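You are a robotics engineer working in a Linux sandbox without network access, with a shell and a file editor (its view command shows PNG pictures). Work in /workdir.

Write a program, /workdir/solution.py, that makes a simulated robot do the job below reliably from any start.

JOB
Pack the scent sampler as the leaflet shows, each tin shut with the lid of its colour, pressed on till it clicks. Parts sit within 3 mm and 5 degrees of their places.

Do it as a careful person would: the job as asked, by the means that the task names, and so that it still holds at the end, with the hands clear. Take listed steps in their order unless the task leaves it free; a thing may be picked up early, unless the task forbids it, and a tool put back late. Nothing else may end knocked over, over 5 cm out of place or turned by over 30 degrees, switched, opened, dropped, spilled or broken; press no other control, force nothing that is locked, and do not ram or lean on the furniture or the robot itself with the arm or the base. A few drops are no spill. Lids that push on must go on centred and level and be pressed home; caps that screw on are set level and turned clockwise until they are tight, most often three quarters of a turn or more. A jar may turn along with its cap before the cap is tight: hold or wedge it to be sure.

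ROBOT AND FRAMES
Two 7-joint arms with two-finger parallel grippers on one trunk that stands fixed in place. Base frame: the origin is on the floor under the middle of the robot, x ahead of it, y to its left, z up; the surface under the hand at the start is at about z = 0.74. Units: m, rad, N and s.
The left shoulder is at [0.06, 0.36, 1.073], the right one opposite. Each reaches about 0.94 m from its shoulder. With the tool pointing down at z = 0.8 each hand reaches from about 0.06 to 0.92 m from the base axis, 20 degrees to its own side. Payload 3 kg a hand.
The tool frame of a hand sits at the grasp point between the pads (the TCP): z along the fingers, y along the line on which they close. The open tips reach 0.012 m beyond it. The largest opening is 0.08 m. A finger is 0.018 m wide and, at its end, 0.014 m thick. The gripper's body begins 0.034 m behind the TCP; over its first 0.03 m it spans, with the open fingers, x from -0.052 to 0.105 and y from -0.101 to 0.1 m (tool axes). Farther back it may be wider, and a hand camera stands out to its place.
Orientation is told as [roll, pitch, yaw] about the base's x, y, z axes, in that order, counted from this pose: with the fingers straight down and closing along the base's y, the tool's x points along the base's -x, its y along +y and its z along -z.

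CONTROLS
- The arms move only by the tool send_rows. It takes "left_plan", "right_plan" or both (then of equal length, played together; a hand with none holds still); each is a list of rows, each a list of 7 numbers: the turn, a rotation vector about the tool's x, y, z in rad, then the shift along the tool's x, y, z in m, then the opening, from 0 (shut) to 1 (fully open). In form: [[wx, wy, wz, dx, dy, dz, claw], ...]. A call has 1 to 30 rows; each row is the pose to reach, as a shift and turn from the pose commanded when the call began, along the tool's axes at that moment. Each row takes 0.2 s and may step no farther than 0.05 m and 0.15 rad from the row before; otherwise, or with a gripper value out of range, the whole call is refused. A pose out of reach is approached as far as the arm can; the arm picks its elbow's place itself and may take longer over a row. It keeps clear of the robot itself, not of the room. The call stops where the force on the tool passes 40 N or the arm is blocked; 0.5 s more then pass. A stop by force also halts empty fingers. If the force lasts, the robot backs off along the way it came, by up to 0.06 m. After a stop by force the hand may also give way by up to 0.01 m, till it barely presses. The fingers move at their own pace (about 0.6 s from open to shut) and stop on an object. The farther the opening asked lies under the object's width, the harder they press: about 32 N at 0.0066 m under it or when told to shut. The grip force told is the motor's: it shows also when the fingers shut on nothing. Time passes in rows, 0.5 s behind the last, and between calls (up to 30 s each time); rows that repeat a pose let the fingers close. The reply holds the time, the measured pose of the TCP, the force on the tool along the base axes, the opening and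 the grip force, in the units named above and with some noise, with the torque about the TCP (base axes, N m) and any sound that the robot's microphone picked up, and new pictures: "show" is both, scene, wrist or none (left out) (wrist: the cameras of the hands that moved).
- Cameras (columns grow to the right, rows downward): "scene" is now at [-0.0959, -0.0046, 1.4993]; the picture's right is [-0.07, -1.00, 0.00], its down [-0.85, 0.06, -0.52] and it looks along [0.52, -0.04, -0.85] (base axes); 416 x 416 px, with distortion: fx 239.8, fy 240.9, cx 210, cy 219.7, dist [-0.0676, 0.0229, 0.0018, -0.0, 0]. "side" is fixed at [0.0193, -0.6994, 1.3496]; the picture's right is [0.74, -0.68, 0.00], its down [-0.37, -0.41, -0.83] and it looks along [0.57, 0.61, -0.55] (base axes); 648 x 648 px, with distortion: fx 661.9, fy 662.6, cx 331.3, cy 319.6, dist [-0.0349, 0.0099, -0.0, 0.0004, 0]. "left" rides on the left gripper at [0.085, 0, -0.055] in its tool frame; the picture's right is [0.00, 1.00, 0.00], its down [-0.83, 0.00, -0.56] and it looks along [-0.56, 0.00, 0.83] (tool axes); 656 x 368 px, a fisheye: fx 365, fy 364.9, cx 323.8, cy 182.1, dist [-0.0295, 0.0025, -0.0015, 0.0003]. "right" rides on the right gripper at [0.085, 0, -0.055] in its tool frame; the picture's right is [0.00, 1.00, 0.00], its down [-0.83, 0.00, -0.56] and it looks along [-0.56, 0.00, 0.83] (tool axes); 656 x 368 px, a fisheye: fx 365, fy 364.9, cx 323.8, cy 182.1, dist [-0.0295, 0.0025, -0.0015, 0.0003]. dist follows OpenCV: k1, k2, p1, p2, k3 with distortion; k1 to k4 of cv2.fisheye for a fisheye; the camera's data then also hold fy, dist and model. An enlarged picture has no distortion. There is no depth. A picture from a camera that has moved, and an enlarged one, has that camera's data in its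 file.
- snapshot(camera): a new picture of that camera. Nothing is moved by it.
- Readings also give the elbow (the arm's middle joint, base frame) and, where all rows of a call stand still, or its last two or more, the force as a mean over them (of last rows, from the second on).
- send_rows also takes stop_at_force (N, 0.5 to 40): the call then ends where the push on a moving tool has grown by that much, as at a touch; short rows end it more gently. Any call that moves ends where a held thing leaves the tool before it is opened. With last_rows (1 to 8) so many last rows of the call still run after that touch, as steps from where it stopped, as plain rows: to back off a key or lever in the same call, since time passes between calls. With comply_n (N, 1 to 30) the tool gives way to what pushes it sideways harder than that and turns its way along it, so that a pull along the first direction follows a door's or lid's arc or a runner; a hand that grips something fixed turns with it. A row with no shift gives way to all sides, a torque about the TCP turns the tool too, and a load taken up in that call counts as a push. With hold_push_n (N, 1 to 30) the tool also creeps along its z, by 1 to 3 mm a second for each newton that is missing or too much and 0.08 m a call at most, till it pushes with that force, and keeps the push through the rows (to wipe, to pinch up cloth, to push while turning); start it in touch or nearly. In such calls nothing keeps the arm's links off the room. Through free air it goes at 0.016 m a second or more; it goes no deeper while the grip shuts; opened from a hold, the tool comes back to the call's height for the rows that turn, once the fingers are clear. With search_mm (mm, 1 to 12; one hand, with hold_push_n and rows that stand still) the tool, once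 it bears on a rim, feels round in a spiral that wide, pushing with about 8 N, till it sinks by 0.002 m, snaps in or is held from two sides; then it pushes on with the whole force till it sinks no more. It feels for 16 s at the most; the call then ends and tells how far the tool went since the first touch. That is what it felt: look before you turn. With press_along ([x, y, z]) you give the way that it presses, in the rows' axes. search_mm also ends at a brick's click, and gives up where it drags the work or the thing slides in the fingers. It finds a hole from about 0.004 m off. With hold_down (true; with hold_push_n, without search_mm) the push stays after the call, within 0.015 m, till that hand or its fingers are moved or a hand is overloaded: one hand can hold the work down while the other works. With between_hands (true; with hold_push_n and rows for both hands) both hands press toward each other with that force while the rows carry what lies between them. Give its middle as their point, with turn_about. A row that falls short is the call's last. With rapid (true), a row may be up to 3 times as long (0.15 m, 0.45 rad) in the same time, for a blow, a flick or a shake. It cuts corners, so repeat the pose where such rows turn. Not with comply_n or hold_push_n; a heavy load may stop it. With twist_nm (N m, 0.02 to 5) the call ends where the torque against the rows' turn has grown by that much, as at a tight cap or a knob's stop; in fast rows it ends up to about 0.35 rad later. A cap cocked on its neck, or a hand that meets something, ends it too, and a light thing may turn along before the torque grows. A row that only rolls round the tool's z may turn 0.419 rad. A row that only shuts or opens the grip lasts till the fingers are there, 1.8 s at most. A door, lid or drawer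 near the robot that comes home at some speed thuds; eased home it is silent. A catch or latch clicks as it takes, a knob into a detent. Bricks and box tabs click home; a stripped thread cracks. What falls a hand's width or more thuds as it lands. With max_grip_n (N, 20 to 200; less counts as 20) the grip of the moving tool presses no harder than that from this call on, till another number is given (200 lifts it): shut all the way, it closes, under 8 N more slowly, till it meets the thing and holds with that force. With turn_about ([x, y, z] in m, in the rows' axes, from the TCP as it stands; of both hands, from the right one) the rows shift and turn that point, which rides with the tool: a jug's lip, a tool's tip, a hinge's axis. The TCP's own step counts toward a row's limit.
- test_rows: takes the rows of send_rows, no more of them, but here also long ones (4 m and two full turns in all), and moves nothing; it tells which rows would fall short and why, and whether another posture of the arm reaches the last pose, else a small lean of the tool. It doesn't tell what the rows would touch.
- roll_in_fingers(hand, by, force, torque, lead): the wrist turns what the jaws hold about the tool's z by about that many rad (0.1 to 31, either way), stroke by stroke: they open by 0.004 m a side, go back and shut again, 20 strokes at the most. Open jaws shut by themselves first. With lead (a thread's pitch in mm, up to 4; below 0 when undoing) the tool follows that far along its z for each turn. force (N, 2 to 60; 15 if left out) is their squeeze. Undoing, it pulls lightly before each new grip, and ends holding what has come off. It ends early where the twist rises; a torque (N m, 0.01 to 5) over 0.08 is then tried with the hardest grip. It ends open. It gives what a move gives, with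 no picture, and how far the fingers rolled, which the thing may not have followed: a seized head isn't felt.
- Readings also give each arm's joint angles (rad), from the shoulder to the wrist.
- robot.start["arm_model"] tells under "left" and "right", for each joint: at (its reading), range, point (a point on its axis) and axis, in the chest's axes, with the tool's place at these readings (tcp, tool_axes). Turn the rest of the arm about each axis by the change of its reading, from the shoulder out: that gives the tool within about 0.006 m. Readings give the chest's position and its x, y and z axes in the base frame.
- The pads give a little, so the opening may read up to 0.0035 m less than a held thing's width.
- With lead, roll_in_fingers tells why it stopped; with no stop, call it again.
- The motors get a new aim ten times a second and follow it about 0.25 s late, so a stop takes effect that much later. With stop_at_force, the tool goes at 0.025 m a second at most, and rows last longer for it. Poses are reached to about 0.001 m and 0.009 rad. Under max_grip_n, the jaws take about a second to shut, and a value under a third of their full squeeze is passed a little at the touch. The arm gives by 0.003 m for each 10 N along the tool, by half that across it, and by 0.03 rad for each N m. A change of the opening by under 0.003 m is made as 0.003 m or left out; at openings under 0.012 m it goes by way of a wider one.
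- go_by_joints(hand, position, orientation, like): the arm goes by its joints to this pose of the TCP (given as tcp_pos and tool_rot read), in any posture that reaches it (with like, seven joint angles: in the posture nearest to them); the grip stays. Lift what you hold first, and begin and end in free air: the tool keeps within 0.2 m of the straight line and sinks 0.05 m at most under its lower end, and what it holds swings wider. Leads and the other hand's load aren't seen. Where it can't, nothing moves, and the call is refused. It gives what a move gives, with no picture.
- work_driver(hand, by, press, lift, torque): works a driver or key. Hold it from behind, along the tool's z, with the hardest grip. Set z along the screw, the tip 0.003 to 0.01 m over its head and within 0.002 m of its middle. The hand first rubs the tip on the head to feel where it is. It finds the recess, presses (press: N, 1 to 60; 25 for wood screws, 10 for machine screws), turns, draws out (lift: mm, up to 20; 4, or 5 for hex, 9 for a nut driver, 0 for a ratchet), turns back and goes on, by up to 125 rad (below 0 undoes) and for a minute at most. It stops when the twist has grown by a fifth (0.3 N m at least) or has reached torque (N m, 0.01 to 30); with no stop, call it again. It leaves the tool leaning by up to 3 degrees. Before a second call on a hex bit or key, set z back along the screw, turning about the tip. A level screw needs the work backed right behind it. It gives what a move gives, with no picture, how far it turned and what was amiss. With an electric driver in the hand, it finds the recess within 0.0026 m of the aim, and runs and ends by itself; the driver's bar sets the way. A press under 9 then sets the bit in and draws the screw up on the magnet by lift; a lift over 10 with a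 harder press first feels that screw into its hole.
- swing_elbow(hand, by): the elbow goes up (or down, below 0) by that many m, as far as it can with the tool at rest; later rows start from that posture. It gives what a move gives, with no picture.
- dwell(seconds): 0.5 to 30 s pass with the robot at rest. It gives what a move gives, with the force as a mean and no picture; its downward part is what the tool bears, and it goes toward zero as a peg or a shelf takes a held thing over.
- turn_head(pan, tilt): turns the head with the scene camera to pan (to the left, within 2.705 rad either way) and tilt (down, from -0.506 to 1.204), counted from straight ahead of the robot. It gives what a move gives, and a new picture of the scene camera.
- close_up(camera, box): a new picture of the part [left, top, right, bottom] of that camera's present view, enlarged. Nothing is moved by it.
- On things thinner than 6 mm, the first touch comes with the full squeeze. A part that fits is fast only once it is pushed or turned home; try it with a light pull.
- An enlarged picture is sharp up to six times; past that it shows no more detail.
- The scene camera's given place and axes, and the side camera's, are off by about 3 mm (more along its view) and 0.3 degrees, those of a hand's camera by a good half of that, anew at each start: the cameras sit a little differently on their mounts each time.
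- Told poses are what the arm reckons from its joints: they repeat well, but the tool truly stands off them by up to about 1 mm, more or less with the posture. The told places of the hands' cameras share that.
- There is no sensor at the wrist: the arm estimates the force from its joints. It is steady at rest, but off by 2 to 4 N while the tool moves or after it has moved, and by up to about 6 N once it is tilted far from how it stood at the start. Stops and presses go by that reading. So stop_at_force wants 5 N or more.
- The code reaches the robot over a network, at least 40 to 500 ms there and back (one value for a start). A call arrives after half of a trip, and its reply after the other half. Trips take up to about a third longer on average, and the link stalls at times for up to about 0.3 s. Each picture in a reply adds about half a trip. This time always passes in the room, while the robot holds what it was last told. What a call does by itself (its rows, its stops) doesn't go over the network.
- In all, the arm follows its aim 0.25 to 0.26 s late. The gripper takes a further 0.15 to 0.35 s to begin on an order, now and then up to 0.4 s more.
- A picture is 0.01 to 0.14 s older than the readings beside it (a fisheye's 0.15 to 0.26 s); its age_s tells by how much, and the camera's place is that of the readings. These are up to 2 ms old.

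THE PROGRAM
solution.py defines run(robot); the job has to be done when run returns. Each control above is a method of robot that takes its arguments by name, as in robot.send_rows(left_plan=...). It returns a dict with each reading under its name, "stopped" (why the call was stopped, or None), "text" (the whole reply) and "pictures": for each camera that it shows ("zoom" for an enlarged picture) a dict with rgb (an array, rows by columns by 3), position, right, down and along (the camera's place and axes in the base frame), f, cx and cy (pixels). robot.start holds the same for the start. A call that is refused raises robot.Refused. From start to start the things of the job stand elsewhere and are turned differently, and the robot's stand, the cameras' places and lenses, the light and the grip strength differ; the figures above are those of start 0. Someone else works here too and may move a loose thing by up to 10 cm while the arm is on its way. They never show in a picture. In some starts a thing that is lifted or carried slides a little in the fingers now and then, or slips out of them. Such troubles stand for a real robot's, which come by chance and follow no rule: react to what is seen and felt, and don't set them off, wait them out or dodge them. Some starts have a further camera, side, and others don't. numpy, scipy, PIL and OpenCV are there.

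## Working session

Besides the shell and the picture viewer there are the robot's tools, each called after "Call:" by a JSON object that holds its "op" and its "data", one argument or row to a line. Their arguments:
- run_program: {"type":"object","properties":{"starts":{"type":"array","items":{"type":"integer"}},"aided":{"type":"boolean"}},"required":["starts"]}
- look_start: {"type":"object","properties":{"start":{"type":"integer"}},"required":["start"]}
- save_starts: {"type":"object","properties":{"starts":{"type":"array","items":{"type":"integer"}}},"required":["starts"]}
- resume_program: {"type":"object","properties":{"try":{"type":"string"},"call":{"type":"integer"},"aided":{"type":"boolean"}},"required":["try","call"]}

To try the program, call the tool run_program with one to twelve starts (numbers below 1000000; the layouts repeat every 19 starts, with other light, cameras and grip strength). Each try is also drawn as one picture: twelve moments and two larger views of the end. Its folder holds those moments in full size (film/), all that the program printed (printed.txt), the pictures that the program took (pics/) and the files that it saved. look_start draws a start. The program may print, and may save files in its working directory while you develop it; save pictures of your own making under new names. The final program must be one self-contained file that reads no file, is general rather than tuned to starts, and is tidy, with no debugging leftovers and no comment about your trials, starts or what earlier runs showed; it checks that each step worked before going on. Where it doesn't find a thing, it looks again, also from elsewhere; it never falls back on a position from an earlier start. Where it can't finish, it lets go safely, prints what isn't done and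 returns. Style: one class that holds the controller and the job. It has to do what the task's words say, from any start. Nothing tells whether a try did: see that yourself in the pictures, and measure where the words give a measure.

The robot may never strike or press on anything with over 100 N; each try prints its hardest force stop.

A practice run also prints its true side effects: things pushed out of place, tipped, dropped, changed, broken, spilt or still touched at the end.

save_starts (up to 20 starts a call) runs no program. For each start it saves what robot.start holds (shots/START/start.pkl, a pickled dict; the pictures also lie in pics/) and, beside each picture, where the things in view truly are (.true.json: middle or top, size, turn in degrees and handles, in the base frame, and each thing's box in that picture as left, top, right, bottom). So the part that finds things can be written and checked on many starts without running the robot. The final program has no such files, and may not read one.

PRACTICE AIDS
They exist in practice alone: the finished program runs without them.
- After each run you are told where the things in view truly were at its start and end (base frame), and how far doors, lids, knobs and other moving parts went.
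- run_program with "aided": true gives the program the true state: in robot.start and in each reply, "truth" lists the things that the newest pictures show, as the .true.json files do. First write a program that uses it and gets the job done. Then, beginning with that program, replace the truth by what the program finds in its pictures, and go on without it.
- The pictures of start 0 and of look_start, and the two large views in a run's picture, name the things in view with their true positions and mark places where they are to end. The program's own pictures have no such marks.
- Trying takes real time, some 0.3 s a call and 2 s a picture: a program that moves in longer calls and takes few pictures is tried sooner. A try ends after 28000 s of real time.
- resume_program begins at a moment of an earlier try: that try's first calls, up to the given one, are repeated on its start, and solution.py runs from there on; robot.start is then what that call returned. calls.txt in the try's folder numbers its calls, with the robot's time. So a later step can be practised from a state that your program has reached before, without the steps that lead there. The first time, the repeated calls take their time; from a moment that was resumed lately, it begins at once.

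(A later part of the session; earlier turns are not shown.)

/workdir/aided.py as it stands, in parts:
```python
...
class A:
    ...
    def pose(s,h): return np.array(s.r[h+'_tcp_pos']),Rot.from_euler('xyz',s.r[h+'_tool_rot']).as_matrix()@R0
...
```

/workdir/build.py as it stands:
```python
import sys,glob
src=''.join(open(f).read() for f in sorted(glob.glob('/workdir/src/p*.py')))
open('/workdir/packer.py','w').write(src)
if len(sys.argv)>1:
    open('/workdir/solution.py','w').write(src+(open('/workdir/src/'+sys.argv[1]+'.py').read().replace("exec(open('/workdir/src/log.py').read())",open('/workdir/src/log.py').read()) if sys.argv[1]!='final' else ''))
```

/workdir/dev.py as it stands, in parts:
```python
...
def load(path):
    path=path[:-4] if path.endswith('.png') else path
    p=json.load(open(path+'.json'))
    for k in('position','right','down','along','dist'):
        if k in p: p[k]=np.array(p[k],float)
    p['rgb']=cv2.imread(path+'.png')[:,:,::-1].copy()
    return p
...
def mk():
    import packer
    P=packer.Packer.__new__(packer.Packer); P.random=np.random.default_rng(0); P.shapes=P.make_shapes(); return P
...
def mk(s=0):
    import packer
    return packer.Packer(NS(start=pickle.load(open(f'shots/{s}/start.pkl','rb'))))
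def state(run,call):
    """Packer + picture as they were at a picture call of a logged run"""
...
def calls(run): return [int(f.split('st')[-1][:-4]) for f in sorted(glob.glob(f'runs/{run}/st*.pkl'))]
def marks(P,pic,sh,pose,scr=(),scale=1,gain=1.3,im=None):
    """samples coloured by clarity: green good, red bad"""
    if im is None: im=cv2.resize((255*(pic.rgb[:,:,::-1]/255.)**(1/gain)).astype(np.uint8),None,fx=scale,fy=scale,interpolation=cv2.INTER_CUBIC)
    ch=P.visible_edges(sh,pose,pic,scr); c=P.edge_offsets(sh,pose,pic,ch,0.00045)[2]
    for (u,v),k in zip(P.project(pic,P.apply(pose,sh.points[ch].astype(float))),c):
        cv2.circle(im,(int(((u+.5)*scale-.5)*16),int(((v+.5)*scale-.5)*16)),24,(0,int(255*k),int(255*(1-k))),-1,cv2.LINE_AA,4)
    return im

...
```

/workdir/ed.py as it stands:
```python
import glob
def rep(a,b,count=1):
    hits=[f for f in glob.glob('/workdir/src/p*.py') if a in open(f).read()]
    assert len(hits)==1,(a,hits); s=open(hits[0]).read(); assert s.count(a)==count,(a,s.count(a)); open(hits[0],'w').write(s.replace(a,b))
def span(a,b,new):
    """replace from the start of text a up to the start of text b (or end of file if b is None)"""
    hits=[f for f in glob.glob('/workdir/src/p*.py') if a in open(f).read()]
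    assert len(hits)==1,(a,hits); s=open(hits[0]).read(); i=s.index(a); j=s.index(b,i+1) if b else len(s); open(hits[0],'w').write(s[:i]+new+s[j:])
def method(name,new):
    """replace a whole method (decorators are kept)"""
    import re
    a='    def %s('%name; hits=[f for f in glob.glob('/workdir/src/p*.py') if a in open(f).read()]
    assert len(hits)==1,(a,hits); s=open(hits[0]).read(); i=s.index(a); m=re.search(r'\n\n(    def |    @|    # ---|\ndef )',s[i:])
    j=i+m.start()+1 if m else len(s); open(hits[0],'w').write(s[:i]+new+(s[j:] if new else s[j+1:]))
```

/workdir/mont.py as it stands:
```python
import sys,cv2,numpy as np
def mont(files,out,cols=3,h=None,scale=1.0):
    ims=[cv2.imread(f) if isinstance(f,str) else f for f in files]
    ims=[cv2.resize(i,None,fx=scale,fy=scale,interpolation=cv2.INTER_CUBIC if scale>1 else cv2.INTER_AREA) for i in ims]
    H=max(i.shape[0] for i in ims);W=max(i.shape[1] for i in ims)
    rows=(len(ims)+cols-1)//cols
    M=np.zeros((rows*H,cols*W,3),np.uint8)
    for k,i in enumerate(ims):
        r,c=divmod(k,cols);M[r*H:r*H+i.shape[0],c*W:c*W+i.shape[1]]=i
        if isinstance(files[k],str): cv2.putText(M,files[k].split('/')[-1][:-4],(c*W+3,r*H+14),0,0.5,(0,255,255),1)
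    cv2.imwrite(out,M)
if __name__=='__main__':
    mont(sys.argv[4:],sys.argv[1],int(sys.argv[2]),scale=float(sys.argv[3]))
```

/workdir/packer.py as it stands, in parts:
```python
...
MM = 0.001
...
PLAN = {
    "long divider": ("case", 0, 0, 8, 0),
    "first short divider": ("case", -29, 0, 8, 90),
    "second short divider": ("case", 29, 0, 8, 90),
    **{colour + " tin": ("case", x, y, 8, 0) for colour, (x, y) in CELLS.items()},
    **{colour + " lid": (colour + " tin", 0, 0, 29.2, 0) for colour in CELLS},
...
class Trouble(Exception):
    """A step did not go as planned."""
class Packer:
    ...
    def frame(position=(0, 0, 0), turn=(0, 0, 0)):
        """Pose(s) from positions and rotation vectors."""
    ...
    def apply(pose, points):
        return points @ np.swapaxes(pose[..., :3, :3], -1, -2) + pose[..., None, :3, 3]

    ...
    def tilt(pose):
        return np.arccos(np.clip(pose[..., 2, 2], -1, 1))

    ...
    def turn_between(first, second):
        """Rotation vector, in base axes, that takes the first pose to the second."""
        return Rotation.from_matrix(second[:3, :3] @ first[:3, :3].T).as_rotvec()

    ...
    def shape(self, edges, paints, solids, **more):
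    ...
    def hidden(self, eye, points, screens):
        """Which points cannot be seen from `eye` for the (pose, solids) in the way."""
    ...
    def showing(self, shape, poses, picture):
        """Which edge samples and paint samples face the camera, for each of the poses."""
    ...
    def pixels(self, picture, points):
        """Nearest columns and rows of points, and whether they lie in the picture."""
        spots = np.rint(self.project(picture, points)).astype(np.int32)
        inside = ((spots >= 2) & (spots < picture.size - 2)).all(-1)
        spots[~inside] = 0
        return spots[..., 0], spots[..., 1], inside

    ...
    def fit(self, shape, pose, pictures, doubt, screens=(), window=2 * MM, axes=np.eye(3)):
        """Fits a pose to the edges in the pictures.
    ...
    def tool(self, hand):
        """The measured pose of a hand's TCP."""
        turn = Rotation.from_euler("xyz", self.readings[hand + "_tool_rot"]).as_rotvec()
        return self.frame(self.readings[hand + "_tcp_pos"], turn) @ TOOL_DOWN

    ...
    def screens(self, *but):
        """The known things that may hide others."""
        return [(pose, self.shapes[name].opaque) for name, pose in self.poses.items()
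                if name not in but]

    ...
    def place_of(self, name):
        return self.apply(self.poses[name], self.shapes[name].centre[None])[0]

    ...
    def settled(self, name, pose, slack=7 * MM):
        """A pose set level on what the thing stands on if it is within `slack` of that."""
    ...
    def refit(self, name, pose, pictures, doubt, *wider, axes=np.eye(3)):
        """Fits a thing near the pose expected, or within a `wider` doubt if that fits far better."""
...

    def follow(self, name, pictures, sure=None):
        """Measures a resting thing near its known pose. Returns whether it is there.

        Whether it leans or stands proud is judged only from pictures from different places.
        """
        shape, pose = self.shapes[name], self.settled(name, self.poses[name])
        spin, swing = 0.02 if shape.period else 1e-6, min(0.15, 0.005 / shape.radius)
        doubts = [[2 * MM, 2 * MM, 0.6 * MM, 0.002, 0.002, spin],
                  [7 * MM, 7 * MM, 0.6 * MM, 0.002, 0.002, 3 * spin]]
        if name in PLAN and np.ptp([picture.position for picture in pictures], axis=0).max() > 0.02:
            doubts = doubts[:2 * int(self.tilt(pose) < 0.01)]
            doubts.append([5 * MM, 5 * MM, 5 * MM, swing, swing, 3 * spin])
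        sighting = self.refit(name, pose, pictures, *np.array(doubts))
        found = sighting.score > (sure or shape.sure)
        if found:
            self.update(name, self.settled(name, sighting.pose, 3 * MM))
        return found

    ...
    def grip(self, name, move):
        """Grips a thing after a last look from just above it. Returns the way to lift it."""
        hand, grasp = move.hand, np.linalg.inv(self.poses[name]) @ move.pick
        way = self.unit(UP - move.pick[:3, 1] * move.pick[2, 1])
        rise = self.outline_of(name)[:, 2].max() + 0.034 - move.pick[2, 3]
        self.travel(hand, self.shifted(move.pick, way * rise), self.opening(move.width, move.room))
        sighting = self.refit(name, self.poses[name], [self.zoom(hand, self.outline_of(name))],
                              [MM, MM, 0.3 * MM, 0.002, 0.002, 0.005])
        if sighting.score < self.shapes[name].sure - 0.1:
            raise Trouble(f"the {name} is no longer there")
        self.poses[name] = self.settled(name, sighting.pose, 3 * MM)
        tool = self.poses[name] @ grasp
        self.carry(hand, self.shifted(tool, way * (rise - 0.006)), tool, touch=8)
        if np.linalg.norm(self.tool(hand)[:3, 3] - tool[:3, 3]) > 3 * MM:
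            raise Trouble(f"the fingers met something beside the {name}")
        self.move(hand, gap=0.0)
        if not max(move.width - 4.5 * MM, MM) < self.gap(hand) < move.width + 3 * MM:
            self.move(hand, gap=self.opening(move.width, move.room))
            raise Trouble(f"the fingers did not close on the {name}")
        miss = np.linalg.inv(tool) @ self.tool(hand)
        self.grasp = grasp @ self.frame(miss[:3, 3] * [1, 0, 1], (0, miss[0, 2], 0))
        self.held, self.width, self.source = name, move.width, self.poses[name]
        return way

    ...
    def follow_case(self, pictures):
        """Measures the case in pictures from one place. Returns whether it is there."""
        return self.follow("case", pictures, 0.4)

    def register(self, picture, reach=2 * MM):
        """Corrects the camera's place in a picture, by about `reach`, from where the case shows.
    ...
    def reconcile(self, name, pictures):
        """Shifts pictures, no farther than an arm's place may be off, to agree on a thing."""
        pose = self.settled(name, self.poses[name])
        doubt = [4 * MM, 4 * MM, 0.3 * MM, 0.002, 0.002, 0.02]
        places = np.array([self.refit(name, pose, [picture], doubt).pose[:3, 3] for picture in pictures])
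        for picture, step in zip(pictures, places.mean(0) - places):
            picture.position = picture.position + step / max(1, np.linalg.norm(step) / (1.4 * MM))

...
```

```bash
cd /workdir && python build.py && cat sh.py t17.py t18.py t11.py; sed -n 1,75p runs/019_start27/log.txt | cut -c1-200
```

```text
"""sh.py run scale call:name[,name] ...  -> v/a.png with the fitted outlines (as followed / weighed up)"""
from dev import *
import sys
run=sys.argv[1]; ims=[]
for a in sys.argv[3:]:
    c,ns=a.split(':'); P,pic=state(run,int(c)); items=[]
    for n in filter(None,ns.split(',')):
        n=[k for k in P.shapes if k[:2]+k.split()[-1][0]==n][0]
        ok=P.weigh_up(P.working,[pic]) if n==P.held else P.follow(n,[pic])
        items.append((P.shapes[n],P.poses[n],P.screens(n))); print(c,n,ok,np.round(P.place_of(n)*1000,1),round(np.degrees(P.tilt(P.poses[n])),1))
    im=draw(P,pic,items); cv2.putText(im,c,(5,20),0,0.7,(0,255,255),2); ims.append(im)
mont(ims,'v/a.png',min(len(ims),3 if float(sys.argv[2])<0.9 else 2),scale=float(sys.argv[2]))
from dev import *
import sys
ims=[]
for a in sys.argv[2:]:
    run,c=a.split(':'); P,pic=state(run,int(c))
    ims.append(draw(P,pic,[(P.shapes[n],P.poses[n],P.screens(n)) for n in P.poses if n not in('stand',)]))
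mont(ims,'v/a.png',len(ims),scale=float(sys.argv[1]))
from dev import *
import sys
ims=[]
for run in sys.argv[1:]:
    seen=set()
    for c in calls(run):
        s=pickle.load(open(f'runs/{run}/st%03d.pkl'%c,'rb'))
        if 'zoom' in s['pic'] and s['pic']['zoom']['position'][2]>1.35 and s['held'] not in seen and 'lid' not in s['held']:
            seen.add(s['held']); P,pic=state(run,c); q=pic.position.copy(); ok=P.register(pic,.005); print(run,c,P.held,ok,np.round((pic.position-q)*1000,1),pic.size,pic.f)
            ims.append(draw(P,pic,[(P.shapes[n],P.poses[n],P.screens(n)) for n in ('case',P.held)]))
mont(ims,'v/a.png',3,scale=1)
from dev import *
import sys,packer
rng=np.random.default_rng(1)
for run in sys.argv[1:]:
  seen=set()
  for c in calls(run):
    s=pickle.load(open(f'runs/{run}/st%03d.pkl'%c,'rb'))
    if 'zoom' not in s['pic'] or not s['held'] or s['held'] in seen or s['held'][:3] in('ora','gre'): continue
    seen.add(s['held']); P,pic=state(run,c); n=P.held; sh=P.shapes[n]; h=P.working; t=P.tool(h)
    last=[]; old=P.refit
    def rf(*a,**k): r=old(*a,**k); last.append(r); return r
    P.refit=rf; p0=P.poses[n]; P.weigh_up(h,[pic]); ref=last[-1].pose; o=['%.2f'%last[-1].score,str(np.round((ref-p0)[:3,3]*1000,1))]
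    for dx,dz,pitch in((2,0,0),(0,3,0),(-5,0,0),(0,8,0),(0,0,3),(0,0,-8),(3,4,12),(0,0,-20)):
        P.poses[n]=t@P.frame(np.array([dx,0,-dz])*.001,[0,np.radians(pitch),0])@np.linalg.inv(t)@ref
        try:
            P.weigh_up(h,[pic]); e=np.abs(P.apply(last[-1].pose,sh.corners)-P.apply(ref,sh.corners)); e=e.max() if sh.period else max(np.abs((last[-1].pose-ref)[:3,3]).max(),np.linalg.norm(np.cross(last[-1].pose[:3,2],ref[:3,2]))*0.025); o.append('%.1f/%.0f'%(e*1000,last[-1].score*100))
        except packer.Trouble: o.append('T')
    print(c,n[:12],*o,flush=True)
  0 calibrate left
  1 calibrate [ 2.5  0.7 -1.4]
  1 calibrate right
  2 calibrate [-0.9  0.3 -0.1]
  2 survey ['leaflet', 'case', 'long divider', 'first short divider', 'second short divider', 'purple tin', 'orange tin', 'green tin', 'pink tin', 'purple lid', 'orange lid', 'green lid', 'pink lid', 
 11  seek leaflet s0.77 [848.5 -97.3 872.8] y-89.4 t0.0
 11  seek case s0.76 [562.6 -92.6 767. ] y-89.8 t0.0 |err [-2.4 -0.6  0. ] y0 t0
 11  seek long divider s0.94 [ 491.3 -363.1  769. ] y90.1 t0.0 |err [-1.7 -1.1  0. ] y0 t0
 11  seek first short divider s0.85 [ 450.9 -362.4  769. ] y89.9 t0.0 |err [-2.1 -0.4  0. ] y-0 t0
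 11  seek second short divider s0.73 [ 408.6 -363.5  769. ] y87.5 t0.0 |err [-4.4 -1.5  0. ] y-2 t0
 11  seek purple tin s0.68 [653.6 145.  770. ] y-1.4 t0.0 |err [-2.4 -1.  -0. ] y-105 t0
 11  seek orange tin s0.78 [676.2 258.7 770. ] y-1.3 t0.0 |err [-0.8 -0.3 -0. ] y68 t0
 11  seek green tin s0.62 [536.4 167.2 770. ] y0.7 t0.0 |err [-1.6 -0.8 -0. ] y91 t0
 11  seek pink tin s0.74 [536.3 252.6 770. ] y1.2 t0.0 |err [-1.7 -0.4 -0. ] y91 t0
 11  seek purple lid s0.78 [429.1 173.  757.2] y-0.1 t0.0 |err [-3.9  0.   0.2] y90 t0
 11  seek orange lid s0.74 [415.9   7.2 757.2] y1.7 t0.0 |err [-3.1 -0.8  0.2] y32 t0
 11  seek green lid s0.82 [432.4 269.8 757.2] y-2.8 t0.0 |err [-2.6 -1.2  0.2] y-80 t0
 11  seek pink lid s0.83 [429.6  87.3 757.2] y-1.0 t0.0 |err [-3.4 -0.7  0.2] y89 t0
 11  seek match pot s0.73 [558.4  94.7 772. ] y-1.0 t0.0 |err [-0.6 -1.3  0. ] y-9 t0
 11  seek snuffer bell s0.72 [625.1  77.4 772. ] y1.0 t0.0 |err [-2.9 -0.6  0. ] y91 t0
 11  seek cover s0.43 [ 666.9 -443.6  787.5] y14.4 t0.0 |err [-3.1 -0.6  2.5] y-1 t5
 11 install long divider
 17  refit long divider e0.90 p0.99 n157 [ 491.5 -361.6  769.1] y90.3 t0.0 |err [-1.5  0.4  0.1] y0 t0
 17  refit long divider e0.46 p0.06 n168 [ 491.  -363.3  769. ] y90.1 t0.0 |err [-2.  -1.3 -0. ] y0 t0
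 17  refit long divider e0.68 p0.51 n325 [ 491.2 -362.5  769.1] y90.2 t0.0 |err [-1.8 -0.5  0.1] y0 t0
 17  route right final=True cost 0.8 pick [ 491.3 -377.5  780. ] lean 0 yaw 90 drop [ 570.7 -107.6  782. ] lean 0 yaw 90 room 3.0 10.0
 19  refit long divider e0.54 p0.06 n112 [ 489.8 -363.3  769. ] y90.2 t0.0 |err [-3.2 -1.3 -0. ] y0 t0
 19  let_go 
 27  refit long divider e0.89 p0.99 n157 [ 491.1 -361.2  769.1] y90.2 t0.0 |err [-1.9  0.8  0.1] y0 t0
 27  refit long divider e0.48 p0.06 n168 [ 490.9 -363.5  769. ] y90.2 t0.0 |err [-2.1 -1.5 -0. ] y0 t0
 27  refit long divider e0.69 p0.51 n325 [ 491.  -362.4  769. ] y90.2 t0.0 |err [-2.  -0.4  0. ] y0 t0
 27  route right final=True cost 0.8 pick [ 491.1 -377.4  780. ] lean 0 yaw 90 drop [ 570.7 -107.6  782. ] lean 0 yaw 90 room 3.0 10.0
 29  refit long divider e0.56 p0.06 n112 [ 489.8 -362.9  769. ] y90.2 t0.0 |err [-3.2 -0.9 -0. ] y0 t0
 29  let_go 
 37  refit long divider e0.89 p0.99 n157 [ 491.3 -361.2  769.1] y90.3 t0.0 |err [-1.7  0.8  0.1] y0 t0
 37  refit long divider e0.46 p0.06 n167 [ 490.7 -363.6  769. ] y90.2 t0.0 |err [-2.3 -1.6  0. ] y0 t0
 37  refit long divider e0.68 p0.51 n324 [ 491.  -362.4  769.1] y90.2 t0.0 |err [-2.  -0.4  0.1] y0 t0
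 37  route right final=True cost 0.8 pick [ 491.1 -377.4  780. ] lean 0 yaw 90 drop [ 570.7 -107.6  782. ] lean 0 yaw 90 room 3.0 10.0
 39  refit long divider e0.53 p0.06 n114 [ 489.6 -363.2  769. ] y90.2 t0.0 |err [-3.4 -1.2 -0. ] y0 t0
 39  let_go 
 47  refit long divider e0.89 p0.99 n157 [ 491.3 -361.2  769.1] y90.3 t0.0 |err [-1.7  0.8  0.1] y0 t0
 47  refit long divider e0.46 p0.06 n167 [ 490.9 -363.6  769. ] y90.2 t0.0 |err [-2.1 -1.6  0. ] y0 t0
 47  refit long divider e0.68 p0.51 n324 [ 491.1 -362.4  769.1] y90.2 t0.0 |err [-1.9 -0.4  0.1] y0 t0
 47  route right final=True cost 0.8 pick [ 491.1 -377.4  780. ] lean 0 yaw 90 drop [ 570.7 -107.6  782. ] lean 0 yaw 90 room 3.0 10.0
 49  refit long divider e0.65 p0.06 n154 [ 489.9 -363.3  769. ] y90.2 t0.0 |err [-3.1 -1.3 -0. ] y0 t0
 51  grip gap 3.1
 56  refit long divider e0.86 p0.74 n72 [571.9 -92.8 840.7] y90.5 t0.2 |err [ 0.9 -1.8 -0.3] y1 t0
 56  refit case e0.71 p0.71 n344 [566.1 -94.2 767.1] y-89.7 t0.2 |err [ 1.1 -2.2  0.1] y0 t0
 58  set_down short by -0.1 off [ 0.2 -0.4] turn [-0.   0.2  0.2]
 66  refit case e0.74 p0.98 n217 [563.5 -92.7 767.4] y-89.7 t0.0 |err [-1.5 -0.7  0.4] y0 t0
 66  refit case e0.75 p0.98 n217 [563.4 -92.7 767.5] y-89.7 t0.0 |err [-1.6 -0.7  0.5] y0 t0
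 66  refit case e0.71 p0.79 n197 [567.1 -92.9 766.6] y-89.7 t0.2 |err [ 2.1 -0.9 -0.4] y0 t0
 66  refit long divider e0.86 p0.90 n292 [572.  -93.1 770.6] y90.3 t0.0 |err [-1.  -1.1 -0.4] y0 t0
 66  is_in_place True [0.7 0.  0.5]
 66 install first short divider
 73  refit first short divider e0.94 p0.99 n92 [ 448.4 -361.1  769.1] y90.2 t0.0 |err [-1.6  0.9  0.1] y0 t0
 73  refit first short divider e0.90 p0.97 n104 [ 451.7 -363.2  769. ] y89.9 t0.0 |err [ 1.7 -1.2  0. ] y-0 t0
 73  refit first short divider e0.91 p0.98 n194 [ 450.2 -362.1  768.3] y90.0 t0.0 |err [ 0.2 -0.1 -0.7] y-0 t0
 73  route right final=True cost 1.3 pick [ 450.2 -378.1  780. ] lean 0 yaw -90 drop [587.3 -63.6 782. ] lean 0 yaw 0 room 3.0 2.5
 77  refit first short divider e0.82 p0.97 n60 [ 450.7 -361.9  769. ] y90.0 t0.0 |err [0.7 0.1 0. ] y0 t0
 79  grip gap 3.1
 85  refit first short divider e0.89 p0.82 n55 [570.  -63.4 841.1] y-179.9 t0.4 |err [-1.   0.6  0.1] y0 t1
 85  refit case e0.70 p0.81 n240 [563.9 -92.8 767.3] y-89.8 t0.0 |err [-1.1 -0.8  0.3] y0 t0
 87  set_down short by 0.2 off [-0.2  0.7] turn [-0.1  0.1  0.3]
 95  refit case e0.74 p0.97 n141 [563.6 -92.7 767.3] y-89.8 t0.1 |err [-1.4 -0.7  0.3] y0 t0
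 95  refit case e0.75 p0.97 n141 [563.6 -92.7 767.3] y-89.8 t0.1 |err [-1.4 -0.7  0.3] y0 t0
 95  refit case e0.74 p0.72 n131 [567.5 -93.8 767.2] y-89.6 t0.1 |err [ 2.5 -1.8  0.2] y0 t0
 95  refit first short divider e0.74 p0.85 n155 [572.1 -63.8 772. ] y-179.5 t0.0 |err [-0.9 -0.8  1. ] y1 t0
 95  is_in_place True [0.6 0.  5.1]
 95 install purple tin
102  refit purple tin e0.94 p0.97 n80 [655.8 145.1 770.1] y-1.3 t0.0 |err [-0.2 -0.9  0.1] y-105 t0
102  refit purple tin e0.93 p0.97 n80 [656.2 148.  770.3] y-1.4 t0.0 |err [0.2 2.  0.3] y-105 t0
102  refit purple tin e0.95 p0.97 n160 [656.  146.5 770.2] y-1.4 t0.0 |err [0.  0.5 0.2] y-105 t0
106  refit purple tin e0.95 p0.97 n80 [658.8 146.2 770.1] y-1.4 t0.0 |err [2.8 0.2 0.1] y-105 t0
106  read_label True [658.8 146.2 770. ] y108.0 t0.0 |err [ 2.8  0.2 -0. ] y4 t0
```

```bash
cd /workdir && cat > t19.py <<'E'
from dev import *
import sys
run=sys.argv[1]; ims=[]
for a in sys.argv[3:]:
    c,n=a.split(':'); P,pic=state(run,int(c))
    n=[k for k in P.shapes if k[:2]+k.split()[-1][0]==n][0]
    sh=P.shapes[n]; f=P.fit(sh,P.poses[n],[pic],[.003,.003,.0003,.002,.002,.01],P.screens(n))
    print(c,n,f.edges,f.paint,np.round((f.pose-P.poses[n])[:3,3]*1000,1))
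    pts=P.apply(f.pose,sh.spots.astype(float)); cc,rr,ins=P.pixels(pic,pts); sw=P.showing(sh,f.pose[None],pic)[1][0]&ins&~P.hidden(pic.position,pts,[(f.pose,sh.opaque),*pic.screens,*P.screens(n)])
    hsv=cv2.cvtColor(cv2.GaussianBlur(pic.rgb,(0,0),1)/255,cv2.COLOR_RGB2HSV); print(np.round(hsv[rr[sw],cc[sw]],2).tolist())
    ims.append(marks(P,pic,sh,f.pose,P.screens(n),gain=1.0))
mont(ims,'v/a.png',len(ims),scale=float(sys.argv[2]))
E
python t19.py 019_start27 1 17:lod 19:lod; python -c "
from dev import *
print(calls('019_start27')[:20])"
```

```text
17 long divider 0.46417674 0.06366186521270059 [-0.4 -0.3 -0. ]
[[55.40999984741211, 0.11999999731779099, 0.2800000011920929], [24.059999465942383, 0.6600000262260437, 0.44999998807907104], [25.079999923706055, 0.5899999737739563, 0.49000000953674316], [23.93000030517578, 0.5199999809265137, 0.550000011920929], [155.6999969482422, 0.019999999552965164, 0.3700000047683716], [192.07000732421875, 0.09000000357627869, 0.5299999713897705]]
19 long divider 0.5470356 0.06060606150916129 [-1.4 -1.  -0. ]
[[53.560001373291016, 0.12999999523162842, 0.28999999165534973], [24.809999465942383, 0.6800000071525574, 0.3799999952316284], [24.520000457763672, 0.5699999928474426, 0.25999999046325684], [23.700000762939453, 0.5199999809265137, 0.3199999928474426], [192.10000610351562, 0.07999999821186066, 0.4000000059604645], [194.11000061035156, 0.10999999940395355, 0.4699999988079071]]
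[1, 2, 4, 6, 9, 11, 13, 14, 17, 19, 23, 24, 27, 29, 33, 34, 37, 39, 43, 44]
```

View /workdir/v/a.png

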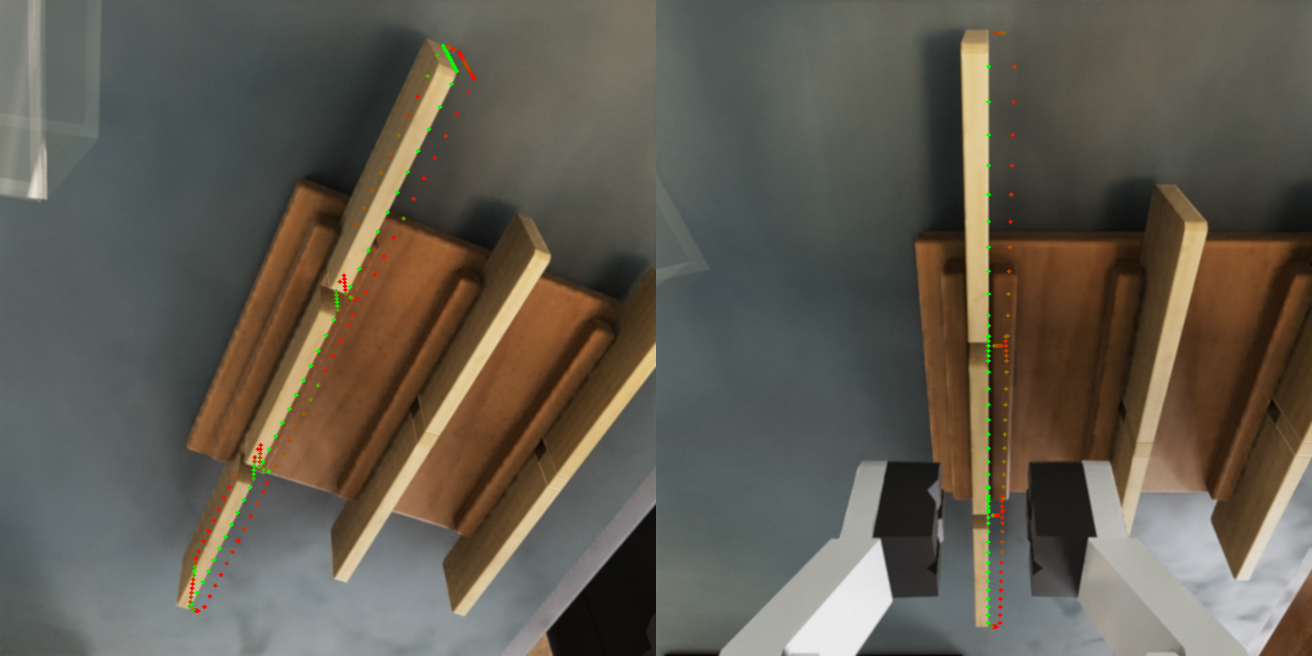

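```bash
cd /workdir && cat > e7.py <<'E'
from ed import *
rep("""                              [MM, MM, 0.3 * MM, 0.002, 0.002, 0.005])
        if sighting.score < self.shapes[name].sure - 0.1:
            raise Trouble(f"the {name} is no longer there")""","""                              *self.level_doubts(name, MM, 4 * MM))
        if sighting.score < self.shapes[name].sure - 0.1:
            raise Trouble(f"the {name} is no longer there")""")
rep("""        pose = self.settled(name, self.poses[name])
        doubt = [4 * MM, 4 * MM, 0.3 * MM, 0.002, 0.002, 0.02]
        places = np.array([self.refit(name, pose, [picture], doubt).pose[:3, 3] for picture in pictures])
""","""        pose, doubts = self.settled(name, self.poses[name]), self.level_doubts(name, 4 * MM, 5 * MM)
        places = np.array([self.refit(name, pose, [picture], *doubts).pose[:3, 3] for picture in pictures])
""")
rep("""    def follow(self, name, pictures, sure=None):""","""    def level_doubts(self, name, *shifts):
        \"\"\"Doubts about a resting thing that may lie off by these distances, but not in height.\"\"\"
        spin = 8 * bool(self.shapes[name].period) + 0.001
        return np.array([[shift, shift, 0.4 * MM, 0.002, 0.002, spin * shift] for shift in shifts])

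    def follow(self, name, pictures, sure=None):""")
rep("""        spin, swing = 0.02 if shape.period else 1e-6, min(0.15, 0.005 / shape.radius)
        doubts = [[2 * MM, 2 * MM, 0.6 * MM, 0.002, 0.002, spin],
                  [7 * MM, 7 * MM, 0.6 * MM, 0.002, 0.002, 3 * spin]]
        if name in PLAN and np.ptp([picture.position for picture in pictures], axis=0).max() > 0.02:
            doubts = doubts[:2 * int(self.tilt(pose) < 0.01)]
            doubts.append([5 * MM, 5 * MM, 5 * MM, swing, swing, 3 * spin])
        sighting = self.refit(name, pose, pictures, *np.array(doubts))
""","""        doubts, swing = self.level_doubts(name, 2 * MM, 7 * MM), min(0.15, 0.005 / shape.radius)
        if name in PLAN and np.ptp([picture.position for picture in pictures], axis=0).max() > 0.02:
            free = np.array([5 * MM, 5 * MM, 5 * MM, swing, swing, doubts[1, 5]])
            doubts = [*doubts, free] if self.tilt(pose) < 0.01 else [free]
        sighting = self.refit(name, pose, pictures, *doubts)
""")
E
python e7.py && python build.py && cat > t20.py <<'E'
from dev import *
P,pic=state('019_start27',19); n='long divider'
f=P.refit(n,P.poses[n],[pic],*P.level_doubts(n,.001,.004)); print(f.score,f.edges,f.paint,(f.pose-P.poses[n])[:3,3]*1000)
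P,pic=state('019_start27',17); P,pic0=state('019_start27',14)
P.reconcile(n,[pic0,pic]); print(P.follow(n,[pic0,pic]),P.place_of(n))
E
python t20.py
```

```text
0.8907736 0.9507736 0.9696969841465805 [ 2.64453865 -1.44819139 -0.02376927]
True [ 0.49341814 -0.3624087   0.769     ]
```

```bash
cd /workdir && cat src/head.py; cat > t21.py <<'E'
from dev import *
import sys,packer
MM=.001
for run in sys.argv[1:]:
  seen=set(); cs=calls(run)
  for i,c in enumerate(cs):
    s=pickle.load(open(f'runs/{run}/st%03d.pkl'%c,'rb'))
    if not('zoom' in s['pic'] and s['pic']['zoom']['position'][2]>1.35) or s['held'] in seen: continue
    seen.add(s['held']); P,head=state(run,c); _,own=state(run,cs[i-1]); _,gl=state(run,cs[i-2]); n=P.held; sh=P.shapes[n]; h=P.working; t=P.tool(h)
    ok=P.follow_case([gl,own]); q=head.position.copy(); P.register(head,.005)
    swing=min(0.25, 0.01 / sh.radius); spin = 0.008 if sh.period else 1e-6
    doubts = np.array([[1.5 * MM, 0.7 * MM, 0.3 * MM, 0.002, 0.003, spin],[6 * MM, MM, 6 * MM, 0.01, swing, spin]])
    p0=P.poses[n]; f0=P.refit(n,p0,[own],doubts[0],axes=t[:3,:3]); ref=f0.pose
    fh=P.refit(n,ref,[head],[3*MM,3*MM,.3*MM,.002,.003,spin],axes=t[:3,:3])
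    fw=P.fit(sh,ref,[own,head],doubts[1],P.screens(n),axes=t[:3,:3])
    d=lambda f:np.round(np.r_[(f.pose-ref)[:3,3]@t[:3,:3]*1000,np.degrees(P.turn_between(ref,f.pose)@t[:3,1])],1)
    print(run[4:],c,n[:12],'own %.2f n%d'%(f0.score,f0.count),'head %.2f n%d'%(fh.score,fh.count),d(fh),'both %.2f'%fw.edges,d(fw))
    o=[]
    for dx,dz,pitch in((2,0,0),(0,3,0),(-5,0,0),(8,0,0),(0,8,0),(0,0,3),(0,0,-8),(3,4,12),(0,0,-20)):
        st=t@P.frame(np.array([dx,0,-dz])*.001,[0,np.radians(pitch),0])@np.linalg.inv(t)@ref
        f=P.refit(n,st,[own,head],*doubts,axes=t[:3,:3])
        e=np.abs(P.apply(f.pose,sh.corners)-P.apply(ref,sh.corners)); e=e.max() if sh.period else max(np.abs((f.pose-ref)[:3,3]).max(),np.linalg.norm(np.cross(f.pose[:3,2],ref[:3,2]))*0.025); o.append('%.1f/%.0f'%(e*1000,f.score*100))
    print('     ',*o,flush=True)
E
python t21.py 019_start27 019_start28 019_start29
```

```text
exec(open('/workdir/src/log.py').read())
_w=Packer.weigh_up
def _weigh(P,hand,pictures):
    P.zoom('scene',np.vstack([P.outline_of('case'),P.outline_of(P.held)]),30); return _w(P,hand,pictures)
Packer.weigh_up=_weigh
for k in list(PLAN)[4:]:
    pass
_i=Packer.install
def _inst(P,n):
    if n in('long divider','first short divider','purple tin','purple lid'): _i(P,n)
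Packer.install=_inst
start27 56 long divider own 0.86 n72 head 0.81 n102 [ 0.  -0.5 -0.   0. ] both 0.84 [ 0.  -0.1 -0.3  0.1]
      0.3/85 3.1/64 0.5/79 0.6/78 0.5/78 5.3/65 0.5/78 3.6/73 0.4/78
start27 85 first short  own 0.89 n55 head 0.75 n33 [-0.8 -0.8 -0.   0. ] both 0.84 [ 0.4 -0.2 -0.7  0.6]
      0.2/80 3.0/79 4.8/72 4.4/76 7.9/74 4.0/73 10.6/68 14.4/75 3.6/76
start27 118 purple tin own 0.91 n72 head 0.82 n22 [-0.4 -1.8  0.   0. ] both 0.83 [ 0.3 -0.1 -0.2  0.1]
      0.2/83 0.3/78 0.1/84 0.3/77 0.4/78 0.3/77 0.3/78 0.3/77 0.2/77
start27 145 purple lid own 0.92 n54 head 0.82 n17 [ 0.   1.2  0.  -0. ] both 0.90 [-0.2  0.   0.1 -0.7]
      0.2/89 0.3/84 0.3/84 0.4/81 0.3/82 1.3/81 0.3/84 0.2/84 0.4/84
start28 28 long divider own 0.89 n78 head 0.80 n82 [ 0.3 -0.4  0.  -0. ] both 0.85 [-0.2  0.1  0.2 -0.6]
      0.4/81 3.0/75 2.6/74 1.1/78 7.9/71 5.3/71 1.1/78 1.2/77 1.3/76
start28 64 first short  own 0.88 n57 head 0.78 n45 [-1.1 -0.3 -0.   0. ] both 0.88 [ 0.2  0.  -0.7  0.6]
      0.3/87 2.8/84 5.8/74 4.9/72 8.0/75 3.9/78 10.6/65 20.4/65 2.3/81
start28 91 purple tin own 0.90 n78 head 0.80 n26 [0.1 0.5 0.  0. ] both 0.91 [-0.   0.1 -0.  -0.1]
      0.1/89 0.1/84 0.1/90 0.1/84 0.1/84 0.1/84 0.1/84 0.1/84 0.2/85
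start28 118 purple lid own 0.90 n54 head 0.83 n17 [ 0.2  1.1  0.  -0. ] both 0.89 [-0.4  0.1  0.3 -1.1]
      0.3/89 0.5/84 0.1/89 0.5/83 0.5/83 1.3/82 0.5/84 0.5/83 0.5/83
start29 26 long divider own 0.83 n82 head 0.77 n99 [ 0.4  1.2 -0.1 -0.1] both 0.81 [ 0.7  0.1 -1.  -0.2]
      2.5/76 2.8/70 1.3/76 1.3/75 1.4/77 5.4/64 1.3/75 6.2/59 2.5/72
start29 54 first short  own 0.85 n50 head 0.80 n40 [-0.8 -1.  -0.  -0. ] both 0.78 [ 6.  -0.  -0.4  5.2]
      1.9/70 3.1/74 6.4/73 8.0/75 7.9/70 4.1/71 5.3/75 5.5/74 6.4/74
start29 89 purple tin own 0.73 n69 head 0.37 n31 [-2.4  0.9  0.  -0. ] both 0.67 [ 2.   0.4 -1.6  0. ]
      1.1/63 3.6/67 2.8/62 2.5/61 2.7/62 2.5/62 2.7/63 2.5/62 5.7/57
start29 138 purple lid own 0.90 n52 head 0.85 n19 [-0.3  0.  -0.   0. ] both 0.92 [ 0.2  0.  -0.2  0.3]
      0.1/92 0.2/86 0.1/92 0.2/86 0.2/86 1.3/86 0.2/86 0.1/86 0.1/86
```

```bash
cd /workdir && cat tr.py; grep -n "" runs/017_start24/log.txt | sed -n 22,50p | cut -c1-190; python tr.py 017_start24 "long divider" | head -20
```

```text
"""tr.py run name... : truth changes over the calls"""
from dev import *
import sys
run=sys.argv[1]; last={}
for c in calls(run):
    T=pickle.load(open(f'runs/{run}/st%03d.pkl'%c,'rb'))['T']
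    for n in T:
        if any(k in n for k in sys.argv[2:]):
            v=[(*[round(x*1000) for x in t['centre']],round(t['yaw']),t['tilt']) for t in T[n]]
            if last.get(n,(0,0))[1]!=v: last[n]=(last.get(n,('',))[0]+' %d:%s'%(c,str(v).replace(' ','').strip('[]')),v)
for n in last: print(n,last[n][0])
22: 11 install long divider
23: 17  refit long divider e0.82 p0.98 n358 [ 493.1 -361.9  769. ] y90.1 t0.0 |err [ 0.1  0.1 -0. ] y0 t0
24: 17  route right final=True cost 2.7 pick [ 493.  -316.9  781.5] lean 0 yaw -90 drop [ 571.5 -137.4  783.5] lean 0 yaw 90 room 11.2 11.5
25: 21  refit long divider e0.94 p0.96 n127 [ 494.8 -362.   768.9] y90.1 t0.0 |err [ 1.8  0.  -0.1] y0 t0
26: 23  grip gap 3.2
27: 29  refit long divider e0.79 p0.67 n70 [570.9 -97.1 852.3] y-89.4 t0.0 |err [-0.1 -4.1  8.3] y-0 t2
28: 29  refit case e0.69 p0.57 n392 [564.7 -93.7 766.7] y-89.8 t0.0 |err [-0.3 -1.7 -0.3] y0 t0
29: 31  set_down short by 10.6 off [-0.4  0.3] turn [0.2 0.  0.2]
30: 32  level_slat right
31: 38   !! level_slat Trouble('the long divider slipped out')
32: 38  let_go 
33: 39  look_round long divider
34: 44   seek second short divider s0.52 [721.8 -86.3 769. ] y91.1 t0.0 |err [265.8 275.7   0. ] y1 t0
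35: 44   seek purple lid s0.21 [434.8 168.4 757.2] y-1.7 t0.0 |err [ 1.8 -4.6  0.2] y88 t0
36: 44   seek green lid s0.36 [436.7 328.9 757.2] y-0.4 t0.0 |err [38.7 78.9  0.2] y-123 t0
37: 44   seek pink lid s0.18 [464.3  43.2 757.2] y0.0 t0.0 |err [ 31.3 -44.8   0.2] y90 t0
38: 44   seek long divider s0.61 [570.8 -85.7 771.7] y90.3 t90.0 |err [-0.2 -0.7 -1.3] y0 t90
39: 48  refit case e0.77 p0.98 n220 [564.2 -90.9 767.5] y-89.7 t0.0 |err [-0.8  0.1  0.5] y0 t0
40: 48  refit case e0.78 p0.98 n220 [564.2 -90.8 767.4] y-89.7 t0.0 |err [-0.8  0.2  0.4] y0 t0
41: 51  refit case e0.73 p0.81 n206 [565.3 -93.  766.2] y-89.7 t0.0 |err [ 0.3 -2.  -0.8] y0 t0
42: 51  refit long divider e0.82 p0.99 n334 [570.5 -85.6 773.1] y90.0 t90.0 |err [-0.5 -0.6  0.1] y0 t90
43: 51  look_round pink lid
44: 57   seek pink lid s0.87 [433.3  86.8 757.2] y1.0 t0.0 |err [ 0.3 -1.2  0.2] y91 t0
45: 57  look_round second short divider
46: 63   seek second short divider s0.61 [ 721.7 -155.6  774.6] y90.9 t14.0 |err [265.7 206.4   5.6] y1 t0
47: 63  is_in_place False [  13.7   13.1 1570.9]
48: 63  let_go 
49: 68  refit case e0.77 p0.98 n220 [564.2 -90.8 767.4] y-89.7 t0.0 |err [-0.8  0.2  0.4] y0 t0
50: 68  refit case e0.77 p0.98 n220 [564.1 -90.8 767.4] y-89.7 t0.0 |err [-0.9  0.2  0.4] y0 t0
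long divider  1:(493,-362,769,-90,0) 28:(571,-93,844,91,2) 41:(571,-85,773,90,90)
```

```bash
cd /workdir && cat truth19.txt | cut -c1-260 | head -24; python -c "
from dev import *
P=mk(0); m=P.robot.start['arm_model']; print(np.round(m['left']['range'],2).tolist()); print(np.round(m['right']['range'],2).tolist()); print(len(P.hand.body_skin),len(P.hand.finger_skin))"
```

```text
==  0 ['scene', 'left', 'right', 'side']
   case cover [0.62, -0.312, 0.787] [0.194, 0.136, 0.071] 80.0 0 [0.752, 0.823]
   green lid [0.433, 0.258, 0.757] [0.053, 0.053, 0.01] -90.0 0 [0.752, 0.762]
   green tin [0.538, 0.168, 0.77] [0.048, 0.048, 0.036] -90.0 0 [0.752, 0.788]
   long divider [0.493, -0.362, 0.769] [0.176, 0.004, 0.022] -90.0 0 [0.758, 0.78]
   match pot [0.486, 0.077, 0.772] [0.045, 0.045, 0.04] 1.0 0 [0.752, 0.792]
   orange lid [0.433, 0.003, 0.757] [0.053, 0.053, 0.01] -90.0 0 [0.752, 0.762]
   orange tin [0.645, 0.267, 0.77] [0.048, 0.048, 0.036] -14.0 0 [0.752, 0.788]
   pink lid [0.39, 0.08, 0.757] [0.053, 0.053, 0.01] 139.0 0 [0.752, 0.762]
   pink tin [0.512, 0.251, 0.77] [0.048, 0.048, 0.036] -113.0 0 [0.752, 0.788]
   purple lid [0.433, 0.173, 0.757] [0.053, 0.053, 0.01] -90.0 0 [0.752, 0.762]
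   purple tin [0.641, 0.181, 0.77] [0.048, 0.048, 0.036] 151.0 0 [0.752, 0.788]
   sampler board [0.533, -0.092, 0.746] [0.8, 0.33, 0.012] -90.0 0 [0.74, 0.752]
   sampler case [0.565, -0.092, 0.767] [0.2, 0.158, 0.03] -90.0 0 [0.752, 0.782]
   short divider [0.413, -0.362, 0.769] [0.118, 0.004, 0.022] -90.0 0 [0.758, 0.78]
   short divider [0.453, -0.362, 0.769] [0.118, 0.004, 0.022] -90.0 0 [0.758, 0.78]
   snuffer bell [0.603, 0.062, 0.772] [0.045, 0.045, 0.04] 163.0 0 [0.752, 0.792]
==  1 ['scene', 'left', 'right', 'side']
   case cover [0.733, -0.386, 0.785] [0.194, 0.136, 0.071] 102.0 5 [0.74, 0.83]
   divider stand [0.503, -0.312, 0.758] [0.09, 0.11, 0.013] -90.0 0 [0.752, 0.765]
   green lid [0.483, 0.308, 0.757] [0.053, 0.053, 0.01] -90.0 0 [0.752, 0.762]
   green tin [0.588, 0.218, 0.77] [0.048, 0.048, 0.036] -90.0 0 [0.752, 0.788]
   long divider [0.543, -0.312, 0.769] [0.176, 0.004, 0.022] -90.0 0 [0.758, 0.78]
   match pot [0.62, 0.117, 0.772] [0.045, 0.045, 0.04] -88.0 0 [0.752, 0.792]
[[-2.86, 2.86], [-1.73, 1.73], [-2.86, 2.86], [0.1, 3.04], [-2.86, 2.86], [-0.58, 3.12], [-3.65, 2.08]]
[[-2.86, 2.86], [-1.73, 1.73], [-2.86, 2.86], [0.1, 3.04], [-2.86, 2.86], [-0.58, 3.12], [-3.65, 2.08]]
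994 663
```

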